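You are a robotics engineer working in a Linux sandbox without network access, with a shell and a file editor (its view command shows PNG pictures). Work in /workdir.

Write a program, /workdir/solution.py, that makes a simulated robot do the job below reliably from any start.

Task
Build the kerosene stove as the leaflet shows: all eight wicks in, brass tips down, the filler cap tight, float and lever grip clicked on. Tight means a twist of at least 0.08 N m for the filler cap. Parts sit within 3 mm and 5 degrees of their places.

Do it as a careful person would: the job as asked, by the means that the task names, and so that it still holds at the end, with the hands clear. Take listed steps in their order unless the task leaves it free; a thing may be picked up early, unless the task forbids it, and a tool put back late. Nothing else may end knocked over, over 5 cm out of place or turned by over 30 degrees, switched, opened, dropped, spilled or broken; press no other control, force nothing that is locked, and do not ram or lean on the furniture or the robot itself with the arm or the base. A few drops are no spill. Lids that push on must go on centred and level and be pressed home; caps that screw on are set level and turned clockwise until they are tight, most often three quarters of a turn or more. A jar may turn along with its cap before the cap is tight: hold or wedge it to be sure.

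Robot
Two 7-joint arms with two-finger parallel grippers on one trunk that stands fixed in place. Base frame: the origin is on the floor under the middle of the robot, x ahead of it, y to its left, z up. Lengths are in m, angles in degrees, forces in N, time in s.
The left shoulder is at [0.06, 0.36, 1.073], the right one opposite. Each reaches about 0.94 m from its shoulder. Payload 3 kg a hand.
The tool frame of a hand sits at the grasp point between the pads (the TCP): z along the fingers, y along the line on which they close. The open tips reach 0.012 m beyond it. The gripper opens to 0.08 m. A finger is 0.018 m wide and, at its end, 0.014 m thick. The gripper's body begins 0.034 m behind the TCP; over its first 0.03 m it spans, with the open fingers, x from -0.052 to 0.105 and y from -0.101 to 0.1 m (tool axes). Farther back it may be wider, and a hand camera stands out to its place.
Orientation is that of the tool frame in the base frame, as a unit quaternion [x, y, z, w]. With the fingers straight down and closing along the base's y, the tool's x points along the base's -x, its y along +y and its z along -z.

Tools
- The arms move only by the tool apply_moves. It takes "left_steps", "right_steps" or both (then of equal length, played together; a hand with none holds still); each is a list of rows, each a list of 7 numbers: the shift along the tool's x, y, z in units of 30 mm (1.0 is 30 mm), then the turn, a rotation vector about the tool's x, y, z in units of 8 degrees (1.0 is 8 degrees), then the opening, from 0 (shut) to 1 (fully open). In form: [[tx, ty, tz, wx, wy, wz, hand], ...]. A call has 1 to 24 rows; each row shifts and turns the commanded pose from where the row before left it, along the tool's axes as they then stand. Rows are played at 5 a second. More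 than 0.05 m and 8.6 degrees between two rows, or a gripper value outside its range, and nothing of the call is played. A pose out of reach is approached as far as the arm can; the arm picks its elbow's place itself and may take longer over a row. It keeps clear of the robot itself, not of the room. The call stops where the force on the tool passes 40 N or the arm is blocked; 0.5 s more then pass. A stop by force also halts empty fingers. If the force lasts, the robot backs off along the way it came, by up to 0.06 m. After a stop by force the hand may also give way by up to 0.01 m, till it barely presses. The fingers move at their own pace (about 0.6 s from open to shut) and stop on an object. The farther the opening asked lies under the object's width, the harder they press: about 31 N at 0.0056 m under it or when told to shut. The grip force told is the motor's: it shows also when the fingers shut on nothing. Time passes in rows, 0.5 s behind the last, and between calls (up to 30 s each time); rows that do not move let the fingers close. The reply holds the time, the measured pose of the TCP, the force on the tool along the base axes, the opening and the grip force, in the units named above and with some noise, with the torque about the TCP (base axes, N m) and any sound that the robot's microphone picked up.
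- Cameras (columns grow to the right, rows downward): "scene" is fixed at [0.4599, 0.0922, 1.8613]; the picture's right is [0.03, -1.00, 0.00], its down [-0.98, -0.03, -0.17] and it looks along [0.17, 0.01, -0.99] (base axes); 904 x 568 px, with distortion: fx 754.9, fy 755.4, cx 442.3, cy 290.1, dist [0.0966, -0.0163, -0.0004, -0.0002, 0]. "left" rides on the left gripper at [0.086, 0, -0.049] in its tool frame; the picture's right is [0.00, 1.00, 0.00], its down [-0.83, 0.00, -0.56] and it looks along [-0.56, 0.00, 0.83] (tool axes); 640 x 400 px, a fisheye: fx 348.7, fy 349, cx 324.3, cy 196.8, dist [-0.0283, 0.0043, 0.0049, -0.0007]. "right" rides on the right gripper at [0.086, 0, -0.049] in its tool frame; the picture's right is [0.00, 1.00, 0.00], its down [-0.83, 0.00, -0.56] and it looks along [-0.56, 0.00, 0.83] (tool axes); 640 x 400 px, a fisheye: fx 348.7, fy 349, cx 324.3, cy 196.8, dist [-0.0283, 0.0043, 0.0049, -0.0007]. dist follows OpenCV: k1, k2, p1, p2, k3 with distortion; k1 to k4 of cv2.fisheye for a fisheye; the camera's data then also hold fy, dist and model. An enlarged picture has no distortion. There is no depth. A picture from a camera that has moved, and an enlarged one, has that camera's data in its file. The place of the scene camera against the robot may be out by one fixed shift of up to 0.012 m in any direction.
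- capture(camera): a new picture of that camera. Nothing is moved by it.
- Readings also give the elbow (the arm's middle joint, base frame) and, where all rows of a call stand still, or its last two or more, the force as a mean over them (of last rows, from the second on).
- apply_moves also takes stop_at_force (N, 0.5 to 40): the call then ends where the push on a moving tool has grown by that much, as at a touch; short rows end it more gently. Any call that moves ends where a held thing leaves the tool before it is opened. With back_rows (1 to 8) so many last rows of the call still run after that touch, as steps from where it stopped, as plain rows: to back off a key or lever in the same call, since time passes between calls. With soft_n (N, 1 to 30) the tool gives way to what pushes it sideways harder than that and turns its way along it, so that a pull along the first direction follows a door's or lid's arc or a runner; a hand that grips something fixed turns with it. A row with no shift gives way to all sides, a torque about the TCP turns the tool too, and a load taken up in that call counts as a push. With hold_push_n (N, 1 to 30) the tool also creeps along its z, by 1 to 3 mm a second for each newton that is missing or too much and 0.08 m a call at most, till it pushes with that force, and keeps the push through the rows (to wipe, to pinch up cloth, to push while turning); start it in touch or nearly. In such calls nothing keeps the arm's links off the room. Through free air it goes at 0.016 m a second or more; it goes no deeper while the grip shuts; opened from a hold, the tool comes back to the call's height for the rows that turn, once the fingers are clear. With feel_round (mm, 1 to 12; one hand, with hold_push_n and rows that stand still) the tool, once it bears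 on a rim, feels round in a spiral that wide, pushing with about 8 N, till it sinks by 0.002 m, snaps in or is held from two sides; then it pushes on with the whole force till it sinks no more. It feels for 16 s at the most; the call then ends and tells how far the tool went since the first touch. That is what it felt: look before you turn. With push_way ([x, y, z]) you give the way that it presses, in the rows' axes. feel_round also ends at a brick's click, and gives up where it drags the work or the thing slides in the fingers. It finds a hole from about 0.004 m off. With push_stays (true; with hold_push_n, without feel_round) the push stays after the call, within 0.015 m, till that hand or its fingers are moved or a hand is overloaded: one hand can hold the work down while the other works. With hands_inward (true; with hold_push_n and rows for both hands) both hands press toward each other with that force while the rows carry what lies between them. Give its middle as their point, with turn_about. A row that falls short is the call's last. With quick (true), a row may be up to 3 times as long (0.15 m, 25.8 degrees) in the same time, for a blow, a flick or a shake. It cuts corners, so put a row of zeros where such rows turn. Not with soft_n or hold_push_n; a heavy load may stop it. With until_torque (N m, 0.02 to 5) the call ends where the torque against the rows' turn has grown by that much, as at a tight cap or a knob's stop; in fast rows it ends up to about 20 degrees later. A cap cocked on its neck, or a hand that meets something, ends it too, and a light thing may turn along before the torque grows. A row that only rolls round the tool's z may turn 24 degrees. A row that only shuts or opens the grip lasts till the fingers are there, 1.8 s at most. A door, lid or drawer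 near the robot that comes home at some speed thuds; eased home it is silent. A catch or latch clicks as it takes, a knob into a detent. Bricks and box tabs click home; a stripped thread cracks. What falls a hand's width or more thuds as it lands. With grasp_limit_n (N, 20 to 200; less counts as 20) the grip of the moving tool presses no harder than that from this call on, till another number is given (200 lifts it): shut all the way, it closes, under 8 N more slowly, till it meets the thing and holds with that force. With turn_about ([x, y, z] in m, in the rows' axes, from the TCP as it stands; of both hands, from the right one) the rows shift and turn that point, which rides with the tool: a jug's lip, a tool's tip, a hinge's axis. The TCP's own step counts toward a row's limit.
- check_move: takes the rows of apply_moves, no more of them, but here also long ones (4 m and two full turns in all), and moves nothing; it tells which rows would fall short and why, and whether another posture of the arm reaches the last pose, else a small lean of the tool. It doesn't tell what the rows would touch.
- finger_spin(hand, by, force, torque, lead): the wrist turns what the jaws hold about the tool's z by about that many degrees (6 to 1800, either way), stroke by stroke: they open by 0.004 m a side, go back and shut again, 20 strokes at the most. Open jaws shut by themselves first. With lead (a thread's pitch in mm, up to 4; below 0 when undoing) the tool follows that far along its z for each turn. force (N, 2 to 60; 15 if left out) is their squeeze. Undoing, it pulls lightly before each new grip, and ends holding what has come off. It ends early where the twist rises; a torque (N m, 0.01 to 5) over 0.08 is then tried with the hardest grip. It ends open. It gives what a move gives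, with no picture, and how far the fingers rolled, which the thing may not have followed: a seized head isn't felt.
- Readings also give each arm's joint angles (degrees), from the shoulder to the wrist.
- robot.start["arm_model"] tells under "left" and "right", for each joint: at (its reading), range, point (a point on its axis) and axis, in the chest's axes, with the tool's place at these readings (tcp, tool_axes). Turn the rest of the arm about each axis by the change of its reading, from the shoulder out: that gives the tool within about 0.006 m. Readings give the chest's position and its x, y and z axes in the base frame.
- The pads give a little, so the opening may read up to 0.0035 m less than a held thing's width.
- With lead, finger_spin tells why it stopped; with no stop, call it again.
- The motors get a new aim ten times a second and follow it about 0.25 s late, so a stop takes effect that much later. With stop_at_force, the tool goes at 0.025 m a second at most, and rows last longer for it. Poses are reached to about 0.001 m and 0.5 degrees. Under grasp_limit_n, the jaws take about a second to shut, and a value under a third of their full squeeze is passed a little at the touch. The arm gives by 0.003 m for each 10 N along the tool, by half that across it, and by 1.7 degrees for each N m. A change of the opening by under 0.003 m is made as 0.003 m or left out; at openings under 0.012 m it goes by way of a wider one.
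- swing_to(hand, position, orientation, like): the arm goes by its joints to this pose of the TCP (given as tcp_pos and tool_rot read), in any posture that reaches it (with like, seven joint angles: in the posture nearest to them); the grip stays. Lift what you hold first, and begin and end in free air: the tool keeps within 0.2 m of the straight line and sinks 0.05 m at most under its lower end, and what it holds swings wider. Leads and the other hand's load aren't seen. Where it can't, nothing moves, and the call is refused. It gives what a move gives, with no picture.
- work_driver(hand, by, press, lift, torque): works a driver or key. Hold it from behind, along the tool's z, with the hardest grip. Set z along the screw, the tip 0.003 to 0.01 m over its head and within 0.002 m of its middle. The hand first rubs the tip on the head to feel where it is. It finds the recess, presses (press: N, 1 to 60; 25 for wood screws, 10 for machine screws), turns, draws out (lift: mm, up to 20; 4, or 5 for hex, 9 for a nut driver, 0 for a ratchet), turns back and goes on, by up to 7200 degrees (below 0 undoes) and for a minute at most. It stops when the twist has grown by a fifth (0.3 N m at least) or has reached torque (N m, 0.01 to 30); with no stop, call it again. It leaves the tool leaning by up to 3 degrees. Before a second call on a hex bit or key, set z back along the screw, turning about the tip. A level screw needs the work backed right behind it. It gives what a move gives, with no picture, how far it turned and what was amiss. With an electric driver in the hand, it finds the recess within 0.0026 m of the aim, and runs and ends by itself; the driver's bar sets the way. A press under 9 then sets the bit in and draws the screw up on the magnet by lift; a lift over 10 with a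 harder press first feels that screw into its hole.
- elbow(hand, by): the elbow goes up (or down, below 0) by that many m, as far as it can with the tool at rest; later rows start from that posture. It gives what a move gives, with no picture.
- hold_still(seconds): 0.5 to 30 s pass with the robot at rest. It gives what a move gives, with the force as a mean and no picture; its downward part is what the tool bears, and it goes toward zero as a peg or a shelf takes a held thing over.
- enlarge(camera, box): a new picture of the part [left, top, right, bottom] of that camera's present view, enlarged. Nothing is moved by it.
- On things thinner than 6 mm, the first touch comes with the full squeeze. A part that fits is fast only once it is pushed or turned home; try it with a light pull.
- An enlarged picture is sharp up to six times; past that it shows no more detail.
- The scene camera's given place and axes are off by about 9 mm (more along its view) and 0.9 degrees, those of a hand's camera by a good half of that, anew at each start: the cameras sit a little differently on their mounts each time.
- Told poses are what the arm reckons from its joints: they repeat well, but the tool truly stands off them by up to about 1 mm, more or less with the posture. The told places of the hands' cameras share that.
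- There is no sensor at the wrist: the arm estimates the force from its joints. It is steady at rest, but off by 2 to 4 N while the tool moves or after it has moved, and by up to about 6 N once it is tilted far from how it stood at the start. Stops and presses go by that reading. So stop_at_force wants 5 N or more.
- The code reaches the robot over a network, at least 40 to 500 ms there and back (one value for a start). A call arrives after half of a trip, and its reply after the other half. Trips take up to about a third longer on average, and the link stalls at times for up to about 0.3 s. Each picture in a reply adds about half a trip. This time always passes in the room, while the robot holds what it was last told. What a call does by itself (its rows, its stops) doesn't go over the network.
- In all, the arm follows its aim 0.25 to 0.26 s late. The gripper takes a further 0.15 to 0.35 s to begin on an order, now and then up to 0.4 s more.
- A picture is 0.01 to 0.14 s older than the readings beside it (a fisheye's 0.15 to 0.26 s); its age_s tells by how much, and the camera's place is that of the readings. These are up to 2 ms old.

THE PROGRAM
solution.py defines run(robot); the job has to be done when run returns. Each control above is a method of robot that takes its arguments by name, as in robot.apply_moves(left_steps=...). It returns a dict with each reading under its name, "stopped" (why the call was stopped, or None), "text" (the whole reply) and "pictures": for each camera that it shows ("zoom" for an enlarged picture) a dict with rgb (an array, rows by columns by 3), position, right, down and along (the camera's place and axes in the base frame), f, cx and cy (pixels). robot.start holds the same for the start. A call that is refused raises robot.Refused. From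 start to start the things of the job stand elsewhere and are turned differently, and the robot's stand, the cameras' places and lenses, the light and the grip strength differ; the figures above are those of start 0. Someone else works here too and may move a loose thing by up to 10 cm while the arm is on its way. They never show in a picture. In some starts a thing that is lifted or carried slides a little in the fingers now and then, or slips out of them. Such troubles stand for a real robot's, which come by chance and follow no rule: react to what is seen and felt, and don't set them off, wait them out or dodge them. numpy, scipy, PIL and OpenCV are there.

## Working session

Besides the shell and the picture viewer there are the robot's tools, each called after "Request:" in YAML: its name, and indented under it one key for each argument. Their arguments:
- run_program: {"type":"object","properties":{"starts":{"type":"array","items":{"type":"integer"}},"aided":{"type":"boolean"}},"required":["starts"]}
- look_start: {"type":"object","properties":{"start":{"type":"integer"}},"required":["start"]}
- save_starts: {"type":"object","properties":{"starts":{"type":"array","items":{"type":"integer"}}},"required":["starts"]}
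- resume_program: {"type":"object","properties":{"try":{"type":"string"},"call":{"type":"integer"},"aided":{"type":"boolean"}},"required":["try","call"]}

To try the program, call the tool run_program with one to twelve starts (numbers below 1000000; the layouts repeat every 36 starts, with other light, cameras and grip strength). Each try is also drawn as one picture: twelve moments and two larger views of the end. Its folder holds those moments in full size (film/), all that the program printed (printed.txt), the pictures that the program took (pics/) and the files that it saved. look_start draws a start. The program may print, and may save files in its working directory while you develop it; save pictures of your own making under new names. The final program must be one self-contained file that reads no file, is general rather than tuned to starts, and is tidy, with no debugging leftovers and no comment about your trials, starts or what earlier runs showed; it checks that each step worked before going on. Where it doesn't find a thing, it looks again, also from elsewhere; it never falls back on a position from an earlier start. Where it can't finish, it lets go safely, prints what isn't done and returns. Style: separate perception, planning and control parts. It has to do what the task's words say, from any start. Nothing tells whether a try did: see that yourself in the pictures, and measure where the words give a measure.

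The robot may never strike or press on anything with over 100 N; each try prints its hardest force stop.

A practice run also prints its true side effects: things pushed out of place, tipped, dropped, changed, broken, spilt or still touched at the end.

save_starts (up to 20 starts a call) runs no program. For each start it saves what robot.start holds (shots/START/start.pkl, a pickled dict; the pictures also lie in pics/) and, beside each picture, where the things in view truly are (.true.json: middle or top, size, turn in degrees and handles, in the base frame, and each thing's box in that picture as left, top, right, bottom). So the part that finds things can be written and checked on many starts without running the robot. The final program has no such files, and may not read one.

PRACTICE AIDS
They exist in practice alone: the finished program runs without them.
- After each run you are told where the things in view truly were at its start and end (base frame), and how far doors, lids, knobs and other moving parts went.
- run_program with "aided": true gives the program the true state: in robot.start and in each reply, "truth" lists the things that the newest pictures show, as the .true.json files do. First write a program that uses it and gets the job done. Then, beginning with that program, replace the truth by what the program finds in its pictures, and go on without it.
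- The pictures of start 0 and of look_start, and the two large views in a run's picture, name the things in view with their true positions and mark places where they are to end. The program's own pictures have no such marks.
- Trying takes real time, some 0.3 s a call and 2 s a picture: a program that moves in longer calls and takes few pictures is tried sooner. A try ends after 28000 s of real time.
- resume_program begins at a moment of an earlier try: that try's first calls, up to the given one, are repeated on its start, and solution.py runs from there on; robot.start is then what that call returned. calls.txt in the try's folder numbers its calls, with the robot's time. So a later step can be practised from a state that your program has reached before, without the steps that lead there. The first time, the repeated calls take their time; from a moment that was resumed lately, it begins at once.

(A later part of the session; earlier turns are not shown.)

Request:
run_program:
  starts: [73,74,75,81,90,98,83,76]
  aided: true

```text
start 73: the program ran to its end; ended at 1819 s after 938 calls; force stops 0; side effects: none; picture: runs/020_start73/film.png
truly, at the start (base frame, m): stove wick middle [0.671, 0.282, 0.797], turned -90.0 degrees; stove wick middle [0.709, 0.282, 0.797], turned -90.0 degrees; stove wick middle [0.671, 0.244, 0.797], turned -90.0 degrees; stove wick middle [0.709, 0.244, 0.797], turned -90.0 degrees; stove wick middle [0.671, 0.206, 0.797], turned -90.0 degrees; stove wick middle [0.709, 0.206, 0.797], turned -90.0 degrees; stove wick middle [0.671, 0.168, 0.797], turned -90.0 degrees; stove wick middle [0.709, 0.168, 0.797], turned -90.0 degrees; inner sleeve middle [0.62, -0.134, 0.796], turned 71.0 degrees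; outer sleeve middle [0.87, -0.17, 0.794], turned -90.0 degrees; heat jacket middle [0.86, -0.33, 0.792], turned -90.0 degrees; flame plate middle [0.65, -0.31, 0.761], turned 73.0 degrees; pot stand middle [0.853, 0.285, 0.821], turned -90.0 degrees; filler cap middle [0.605, 0.209, 0.754], turned -57.0 degrees; oil float middle [0.707, 0.033, 0.762], turned -166.0 degrees; lever grip middle [0.66, 0.117, 0.762], turned -15.0 degrees
truly, at the end (base frame, m): stove wick middle [0.801, 0.037, 0.805], turned -140.0 degrees; stove wick middle [0.879, 0.004, 0.805], turned 130.0 degrees; stove wick middle [0.825, 0.059, 0.805], turned -131.0 degrees; stove wick middle [0.856, -0.018, 0.805], turned -101.0 degrees; stove wick middle [0.857, 0.059, 0.805], turned -110.0 degrees; stove wick middle [0.825, -0.018, 0.805], turned -120.0 degrees; stove wick middle [0.88, 0.037, 0.805], turned 160.0 degrees; stove wick middle [0.802, 0.004, 0.805], turned -130.0 degrees; inner sleeve middle [0.841, 0.02, 0.868], turned 91.0 degrees; outer sleeve middle [0.84, 0.02, 0.859], turned -59.0 degrees; heat jacket middle [0.84, 0.021, 0.85], turned -40.0 degrees; flame plate middle [0.841, 0.02, 0.917], turned -117.0 degrees; pot stand middle [0.84, 0.02, 0.873], turned 150.0 degrees; filler cap middle [0.756, 0.02, 0.811], turned 118.0 degrees; oil float middle [0.882, -0.053, 0.819], turned -139.0 degrees; lever grip middle [0.898, 0.119, 0.82], turned -150.0 degrees
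Taking stock: the pot stand is not where it was left
The stove is built.
cpu 262

start 74: the simulator could not run this start; take another

start 75: the simulator could not run this start; take another

start 81: the program ran to its end; ended at 1277 s after 828 calls; force stops 0; side effects: none; picture: runs/020_start81/film.png
truly, at the start (base frame, m): stove wick middle [0.621, 0.332, 0.797], turned -90.0 degrees; stove wick middle [0.659, 0.332, 0.797], turned -90.0 degrees; stove wick middle [0.621, 0.294, 0.797], turned -90.0 degrees; stove wick middle [0.659, 0.294, 0.797], turned -90.0 degrees; stove wick middle [0.621, 0.256, 0.797], turned -90.0 degrees; stove wick middle [0.659, 0.256, 0.797], turned -90.0 degrees; stove wick middle [0.621, 0.218, 0.797], turned -90.0 degrees; stove wick middle [0.659, 0.218, 0.797], turned -90.0 degrees; inner sleeve middle [0.613, -0.082, 0.796], turned -45.0 degrees; outer sleeve middle [0.82, -0.12, 0.794], turned -90.0 degrees; heat jacket middle [0.826, -0.302, 0.792], turned 27.0 degrees; flame plate middle [0.645, -0.276, 0.761], turned -25.0 degrees; pot stand middle [0.803, 0.335, 0.821], turned -90.0 degrees; filler cap middle [0.586, 0.107, 0.758], turned 87.0 degrees; oil float middle [0.64, -0.01, 0.765], turned -90.0 degrees; lever grip middle [0.571, 0.221, 0.762], turned 54.0 degrees
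truly, at the end (base frame, m): stove wick middle [0.751, 0.088, 0.805], turned -61.0 degrees; stove wick middle [0.828, 0.054, 0.805], turned -110.0 degrees; stove wick middle [0.774, 0.111, 0.805], turned -81.0 degrees; stove wick middle [0.805, 0.032, 0.805], turned -132.0 degrees; stove wick middle [0.806, 0.11, 0.805], turned -32.0 degrees; stove wick middle [0.772, 0.033, 0.805], turned -91.0 degrees; stove wick middle [0.828, 0.087, 0.805], turned -132.0 degrees; stove wick middle [0.751, 0.056, 0.805], turned -122.0 degrees; inner sleeve middle [0.79, 0.071, 0.868], turned -16.0 degrees; outer sleeve middle [0.789, 0.072, 0.859], turned -61.0 degrees; heat jacket middle [0.789, 0.072, 0.85], turned 85.0 degrees; flame plate middle [0.79, 0.071, 0.917], turned 144.0 degrees; pot stand middle [0.789, 0.072, 0.873], turned -91.0 degrees; filler cap middle [0.705, 0.073, 0.811], turned 56.0 degrees; oil float middle [0.83, -0.002, 0.819], turned 42.0 degrees; lever grip middle [0.848, 0.169, 0.82], turned 78.0 degrees
The stove is built.
cpu 209

start 90: the program ran to its end; ended at 1396 s after 867 calls; force stops 0; side effects: none; picture: runs/020_start90/film.png
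truly, at the start (base frame, m): stove wick middle [0.571, 0.132, 0.797], turned -90.0 degrees; stove wick middle [0.609, 0.132, 0.797], turned -90.0 degrees; stove wick middle [0.571, 0.094, 0.797], turned -90.0 degrees; stove wick middle [0.609, 0.094, 0.797], turned -90.0 degrees; stove wick middle [0.571, 0.056, 0.797], turned -90.0 degrees; stove wick middle [0.609, 0.056, 0.797], turned -90.0 degrees; stove wick middle [0.571, 0.018, 0.797], turned -90.0 degrees; stove wick middle [0.609, 0.018, 0.797], turned -90.0 degrees; inner sleeve middle [0.669, -0.324, 0.796], turned -89.0 degrees; outer sleeve middle [0.77, -0.32, 0.794], turned -90.0 degrees; heat jacket middle [0.76, -0.48, 0.792], turned -90.0 degrees; flame plate middle [0.604, -0.443, 0.761], turned -160.0 degrees; pot stand middle [0.753, 0.135, 0.821], turned -90.0 degrees; filler cap middle [0.553, -0.257, 0.758], turned -98.0 degrees; oil float middle [0.59, -0.21, 0.765], turned -90.0 degrees; lever grip middle [0.496, -0.028, 0.751], turned 90.0 degrees
truly, at the end (base frame, m): stove wick middle [0.7, -0.115, 0.805], turned -130.0 degrees; stove wick middle [0.778, -0.146, 0.805], turned -99.0 degrees; stove wick middle [0.723, -0.092, 0.805], turned -119.0 degrees; stove wick middle [0.756, -0.169, 0.805], turned -99.0 degrees; stove wick middle [0.754, -0.092, 0.805], turned -119.0 degrees; stove wick middle [0.723, -0.169, 0.805], turned -129.0 degrees; stove wick middle [0.778, -0.114, 0.805], turned -109.0 degrees; stove wick middle [0.7, -0.147, 0.805], turned -120.0 degrees; inner sleeve middle [0.739, -0.131, 0.868], turned -98.0 degrees; outer sleeve middle [0.739, -0.131, 0.859], turned -90.0 degrees; heat jacket middle [0.739, -0.13, 0.85], turned -70.0 degrees; flame plate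 middle [0.739, -0.13, 0.917], turned -169.0 degrees; pot stand middle [0.739, -0.13, 0.873], turned -90.0 degrees; filler cap middle [0.655, -0.131, 0.811], turned -73.0 degrees; oil float middle [0.781, -0.203, 0.819], turned -123.0 degrees; lever grip middle [0.795, -0.031, 0.82], turned -13.0 degrees
The stove is built.
cpu 237

start 98: the program ran to its end; ended at 1734 s after 954 calls; force stops 0; side effects: none; picture: runs/020_start98/film.png
truly, at the start (base frame, m): stove wick middle [0.471, 0.132, 0.797], turned -90.0 degrees; stove wick middle [0.509, 0.132, 0.797], turned -90.0 degrees; stove wick middle [0.471, 0.094, 0.797], turned -90.0 degrees; stove wick middle [0.509, 0.094, 0.797], turned -90.0 degrees; stove wick middle [0.471, 0.056, 0.797], turned -90.0 degrees; stove wick middle [0.509, 0.056, 0.797], turned -90.0 degrees; stove wick middle [0.471, 0.018, 0.797], turned -90.0 degrees; stove wick middle [0.509, 0.018, 0.797], turned -90.0 degrees; inner sleeve middle [0.477, -0.293, 0.796], turned -23.0 degrees; outer sleeve middle [0.672, -0.365, 0.794], turned 35.0 degrees; heat jacket middle [0.656, -0.52, 0.792], turned -1.0 degrees; flame plate middle [0.479, -0.506, 0.761], turned -125.0 degrees; pot stand middle [0.625, 0.195, 0.821], turned -87.0 degrees; filler cap middle [0.407, -0.088, 0.754], turned -74.0 degrees; oil float middle [0.49, -0.21, 0.765], turned -90.0 degrees; lever grip middle [0.541, 0.058, 0.762], turned 10.0 degrees
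truly, at the end (base frame, m): stove wick middle [0.601, -0.111, 0.805], turned -91.0 degrees; stove wick middle [0.677, -0.146, 0.805], turned -91.0 degrees; stove wick middle [0.624, -0.089, 0.805], turned -92.0 degrees; stove wick middle [0.655, -0.167, 0.805], turned -91.0 degrees; stove wick middle [0.656, -0.09, 0.805], turned -93.0 degrees; stove wick middle [0.623, -0.166, 0.805], turned -91.0 degrees; stove wick middle [0.678, -0.113, 0.805], turned -133.0 degrees; stove wick middle [0.6, -0.143, 0.805], turned -91.0 degrees; inner sleeve middle [0.639, -0.128, 0.868], turned -43.0 degrees; outer sleeve middle [0.638, -0.128, 0.859], turned 85.0 degrees; heat jacket middle [0.639, -0.128, 0.85], turned 59.0 degrees; flame plate middle [0.64, -0.128, 0.917], turned -116.0 degrees; pot stand middle [0.64, -0.128, 0.873], turned -92.0 degrees; filler cap middle [0.555, -0.126, 0.811], turned 89.0 degrees; oil float middle [0.68, -0.202, 0.819], turned -146.0 degrees; lever grip middle [0.698, -0.031, 0.82], turned 79.0 degrees
Taking stock: the pot stand is not where it was left
Planning anew: the wick has shifted
Planning anew: the wick has shifted
Planning anew: the wick has shifted
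Planning anew: the wick has shifted
Planning anew: the wick has shifted
The stove is built.
cpu 256

start 83: the program did not end by itself; ended at 67 s after 59 calls; force stops 0; side effects: none; picture: runs/020_start83/film.png
truly, at the start (base frame, m): stove wick middle [0.471, 0.282, 0.797], turned -90.0 degrees; stove wick middle [0.509, 0.282, 0.797], turned -90.0 degrees; stove wick middle [0.471, 0.244, 0.797], turned -90.0 degrees; stove wick middle [0.509, 0.244, 0.797], turned -90.0 degrees; stove wick middle [0.471, 0.206, 0.797], turned -90.0 degrees; stove wick middle [0.509, 0.206, 0.797], turned -90.0 degrees; stove wick middle [0.471, 0.168, 0.797], turned -90.0 degrees; stove wick middle [0.509, 0.168, 0.797], turned -90.0 degrees; inner sleeve middle [0.54, -0.143, 0.796], turned -124.0 degrees; outer sleeve middle [0.67, -0.17, 0.794], turned -90.0 degrees; heat jacket middle [0.66, -0.33, 0.792], turned -90.0 degrees; flame plate middle [0.481, -0.339, 0.761], turned -111.0 degrees; pot stand middle [0.653, 0.285, 0.821], turned -90.0 degrees; filler cap middle [0.527, 0.348, 0.758], turned 102.0 degrees; oil float middle [0.505, 0.12, 0.762], turned 38.0 degrees; lever grip middle [0.448, -0.179, 0.762], turned -125.0 degrees
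truly, at the end (base frame, m): stove wick middle [0.471, 0.282, 0.797], turned -90.0 degrees; stove wick middle [0.509, 0.282, 0.797], turned -90.0 degrees; stove wick middle [0.471, 0.244, 0.797], turned -90.0 degrees; stove wick middle [0.509, 0.244, 0.797], turned -90.0 degrees; stove wick middle [0.471, 0.206, 0.797], turned -90.0 degrees; stove wick middle [0.509, 0.206, 0.797], turned -90.0 degrees; stove wick middle [0.471, 0.168, 0.797], turned -90.0 degrees; stove wick middle [0.509, 0.168, 0.797], turned -90.0 degrees; inner sleeve middle [0.54, -0.143, 0.796], turned -124.0 degrees; outer sleeve middle [0.67, -0.17, 0.794], turned -90.0 degrees; heat jacket middle [0.66, -0.33, 0.792], turned -90.0 degrees; flame plate middle [0.481, -0.339, 0.761], turned -111.0 degrees; pot stand middle [0.653, 0.285, 0.821], turned -90.0 degrees; filler cap middle [0.527, 0.348, 0.758], turned 102.0 degrees; oil float middle [0.505, 0.12, 0.762], turned 38.0 degrees; lever grip middle [0.448, -0.179, 0.762], turned -125.0 degrees

start 76: the program ran to its end; ended at 1834 s after 911 calls; force stops 0; side effects: none; picture: runs/020_start76/film.png
truly, at the start (base frame, m): stove wick middle [0.471, 0.282, 0.797], turned -90.0 degrees; stove wick middle [0.509, 0.282, 0.797], turned -90.0 degrees; stove wick middle [0.471, 0.244, 0.797], turned -90.0 degrees; stove wick middle [0.509, 0.244, 0.797], turned -90.0 degrees; stove wick middle [0.471, 0.206, 0.797], turned -90.0 degrees; stove wick middle [0.509, 0.206, 0.797], turned -90.0 degrees; stove wick middle [0.471, 0.168, 0.797], turned -90.0 degrees; stove wick middle [0.509, 0.168, 0.797], turned -90.0 degrees; inner sleeve middle [0.421, -0.084, 0.796], turned -173.0 degrees; outer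 sleeve middle [0.67, -0.17, 0.794], turned -90.0 degrees; heat jacket middle [0.684, -0.33, 0.792], turned -94.0 degrees; flame plate middle [0.523, -0.346, 0.761], turned -17.0 degrees; pot stand middle [0.64, 0.297, 0.821], turned 6.0 degrees; filler cap middle [0.53, -0.126, 0.758], turned 103.0 degrees; oil float middle [0.498, -0.036, 0.762], turned 49.0 degrees; lever grip middle [0.439, 0.053, 0.762], turned -64.0 degrees
truly, at the end (base frame, m): stove wick middle [0.601, 0.037, 0.805], turned -151.0 degrees; stove wick middle [0.678, 0.003, 0.805], turned -139.0 degrees; stove wick middle [0.624, 0.059, 0.805], turned -79.0 degrees; stove wick middle [0.656, -0.019, 0.805], turned -109.0 degrees; stove wick middle [0.656, 0.059, 0.805], turned -140.0 degrees; stove wick middle [0.624, -0.018, 0.805], turned -90.0 degrees; stove wick middle [0.679, 0.036, 0.805], turned -71.0 degrees; stove wick middle [0.601, 0.004, 0.805], turned -90.0 degrees; inner sleeve middle [0.639, 0.021, 0.868], turned -103.0 degrees; outer sleeve middle [0.64, 0.02, 0.859], turned -60.0 degrees; heat jacket middle [0.64, 0.02, 0.85], turned -44.0 degrees; flame plate middle [0.64, 0.021, 0.917], turned 63.0 degrees; pot stand middle [0.64, 0.02, 0.873], turned 30.0 degrees; filler cap middle [0.556, 0.021, 0.811], turned 80.0 degrees; oil float middle [0.682, -0.053, 0.819], turned -37.0 degrees; lever grip middle [0.697, 0.119, 0.82], turned -134.0 degrees
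The stove is built.
cpu 233
```

```bash
cd /workdir; cat tmp/t5c.txt
```

```text
36 20s (lever moved) | float*= l4 11s | float r8 | arc60 
37 73s (pot s moved) | pot s* l1 20s | lever l5 | float* r3 | float r8 | arc60 
38 102s (lever moved) | fille* r7 20s | pot s* l0 12s | SHOVE float [-49 -49] 11s | float* l3 21s | float r9 | arc60 | lever NONE!!! 
39 48s (lever moved) | lever l5 | float* r3 | float r8 | SHOVE fille [20  0] | SHOVE fille [19  5] | SHOVE fille [ 9 34] | pot s* l0 | SHOVE fille [49 49] | arc60 
40 30s (lever moved) | inner* l1 12s | float* r4 10s | float r8 | arc60 
41 26s (lever moved) | float* r3 11s | float r7 | arc60 
42 50s (lever moved) | inner* r1 21s | float* l6 15s | float r9 | arc60 
43 22s (lever moved) | inner* r0 | lever r5 | arc60 
44 136s (lever moved) | pot s* l0 12s | fille l5 | arc60 | wick r1 67s 
45 456s (lever moved) | lever l4 20s | float r6 | arc60 | outer r3 14s 
46 56s (lever moved) | SHOVE float [-61 -35] 11s | float* l4 13s | float l8 | arc60 
47 71s (lever moved) | SHOVE float [-68 -18] 23s | float* r6 25s | float r8 | arc60 
48 104s (lever moved) | lever l7 11s | float* r2 15s | float r8 | arc60 | outer r4 16s 
49 28s (lever moved) | float r10 19s | arc60 
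50 106s (lever moved) | fille* r7 16s | float* l4 44s | float r8 19s | fille r3 13s | arc60 | lever NONE!!! 
51 53s (lever moved) | lever r8 | SHOVE float [-68 -18] | fille* l3 10s | SHOVE float [ -9 -34] | float* r7 18s | float r8 | arc60 
52 18s (lever moved) | SHOVE lever [68 18] | arc60 
53 33s (lever moved) | float* l2 17s | float r8 | arc60 
54 76s (lever moved) | pot s* l1 22s | float r1 17s | fille r1 11s | arc60 | lever NONE!!! 11s 
55 33s (lever moved) | SHOVE float [-35  61] 10s | float* r4 10s | float r7 | arc60 
56 66s (lever moved) | SHOVE lever [ 0 35] 18s | lever l6 | inner* l1 23s | float*= r5 11s | float r8 | arc60 
57 30s (lever moved) | float*= r3 11s | float r7 | pot s* l0 | arc60 
58 32s (lever moved) | inner* l1 15s | float*= r4 10s | float r8 | arc60 
59 23s (lever moved) | float*= r4 11s | float r7 | arc60 
60 34s (lever moved) | inner* l1 14s | float*= r6 12s | float r8 | arc60 
61 7s (lever moved) | arc60 
62 58s (pot s moved) | SHOVE lever [  0 -35] 9s | float r4 9s | arc60 | lever NONE!!! 
63 18s (lever moved) | float*= r6 10s | float r8 | arc60 
64 37s (lever moved) | lever l8 | SHOVE float [-61 -35] 10s | float*= r5 12s | float r8 | arc60 
65 20s (lever moved) | float* l7 10s | float r9 | arc60 
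66 30s (lever moved) | SHOVE float [-35 -61] 11s | float* r3 12s | float r6 | arc60 
67 20s (lever moved) | float*= l5 11s | float r8 | arc60 
68 24s (lever moved) | float* r4 10s | float r8 | arc60 
69 93s (pot s moved) | pot s* r0 21s | SHOVE lever [ -9 -34] 13s | SHOVE lever [-35 -61] | float* r4 10s | float r8 | arc60 
70 53s (lever moved) | pot s* l1 20s | SHOVE lever [-49  49] 18s | inner* l1 | arc60 
71 13s (lever moved) | lever l6 | arc60 
```

```bash
cd /workdir; free -m; ps aux --sort=-%mem | head -5; ls runs | tail -20; ls runs/020_start83; tail -20 runs/020_start83/printed.txt; tail -20 runs/020_start83/calls.txt; tail -20 runs/020_start83/log.txt; wc -l src/*
```

```text
               total        used        free      shared  buff/cache   available
Mem:            3984         362        3239          13         614        3622
Swap:              0           0           0
USER       PID %CPU %MEM    VSZ   RSS TTY      STAT START   TIME COMMAND
root         1  0.3  0.3  65588 13704 ?        S<Ll 12:38   2:38 /process_api --firecracker-init --addr 0.0.0.0:2024 --max-ws-buffer-size 32768 --block-local-connections --log-vsock-port 5002 --control-vsock-port 5001 --listen-vsock-port 2024 --tcp-readiness-only --auth-required
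agent    24008  0.0  0.1   7112  4196 ?        R    23:47   0:00 ps aux --sort=-%mem
agent      449  0.0  0.0   6088  3592 ?        Ss   12:38   0:00 bash /dev/fd/3
014_start13
014_start2
014_start33
015_start16
016_start16
017_start16
018_start13
018_start16
019_start37
019_start38
019_start52
019_start69
020_start73
020_start74
020_start75
020_start76
020_start81
020_start83
020_start90
020_start98
calls.txt
film
film.png
log.txt
pics
printed.txt
solution.py
40 48.4 s enlarge
41 48.5 s enlarge
42 48.7 s enlarge
43 49.0 s check_move
44 51.2 s apply_moves
45 52.2 s hold_still
46 52.3 s enlarge
47 52.5 s enlarge
48 56.8 s apply_moves
49 56.9 s check_move
50 61.7 s apply_moves
51 62.7 s hold_still
52 62.8 s enlarge
53 63.0 s enlarge
54 63.2 s enlarge
55 63.5 s check_move
56 65.5 s apply_moves
57 66.6 s hold_still
58 66.6 s enlarge
59 66.8 s enlarge
  STOCK wick block False
  STOCK pot stand False
  STOCK heat jacket False
  STOCK outer sleeve False
  STOCK flame plate False
  STOCK inner sleeve False
  STOCK wick False
  STOCK wick False
  STOCK wick False
  STOCK wick False
  STOCK wick False
  STOCK wick False
  STOCK wick False
  STOCK wick False
  STOCK lever grip False
  STOCK filler cap False
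  STOCK float False
FOUND mat [0.76] [0] [586.64, 19.98, 750.49] 
FOUND wick block [0.74, 0.36, 0.39, 0.16, 0.14, 0.22] [0, 0, 0, 0, 0, 0] [490.31, 224.34, 773.14] 
FOUND pot stand [0.76, 0.22] [0, 0] [653.5, 284.54, 820.39] [true1: err [0.5, -0.5, -0.6] tilt 0 vs 0.0]
   287 src/a_geometry.py
   102 src/b_shapes.py
   179 src/c_vision.py
   339 src/d_scene.py
   122 src/e_planning.py
   352 src/f_planner.py
   160 src/g_control.py
   192 src/h_lookout.py
   283 src/y_job.py
   170 src/z_dev.py
  2186 total
```

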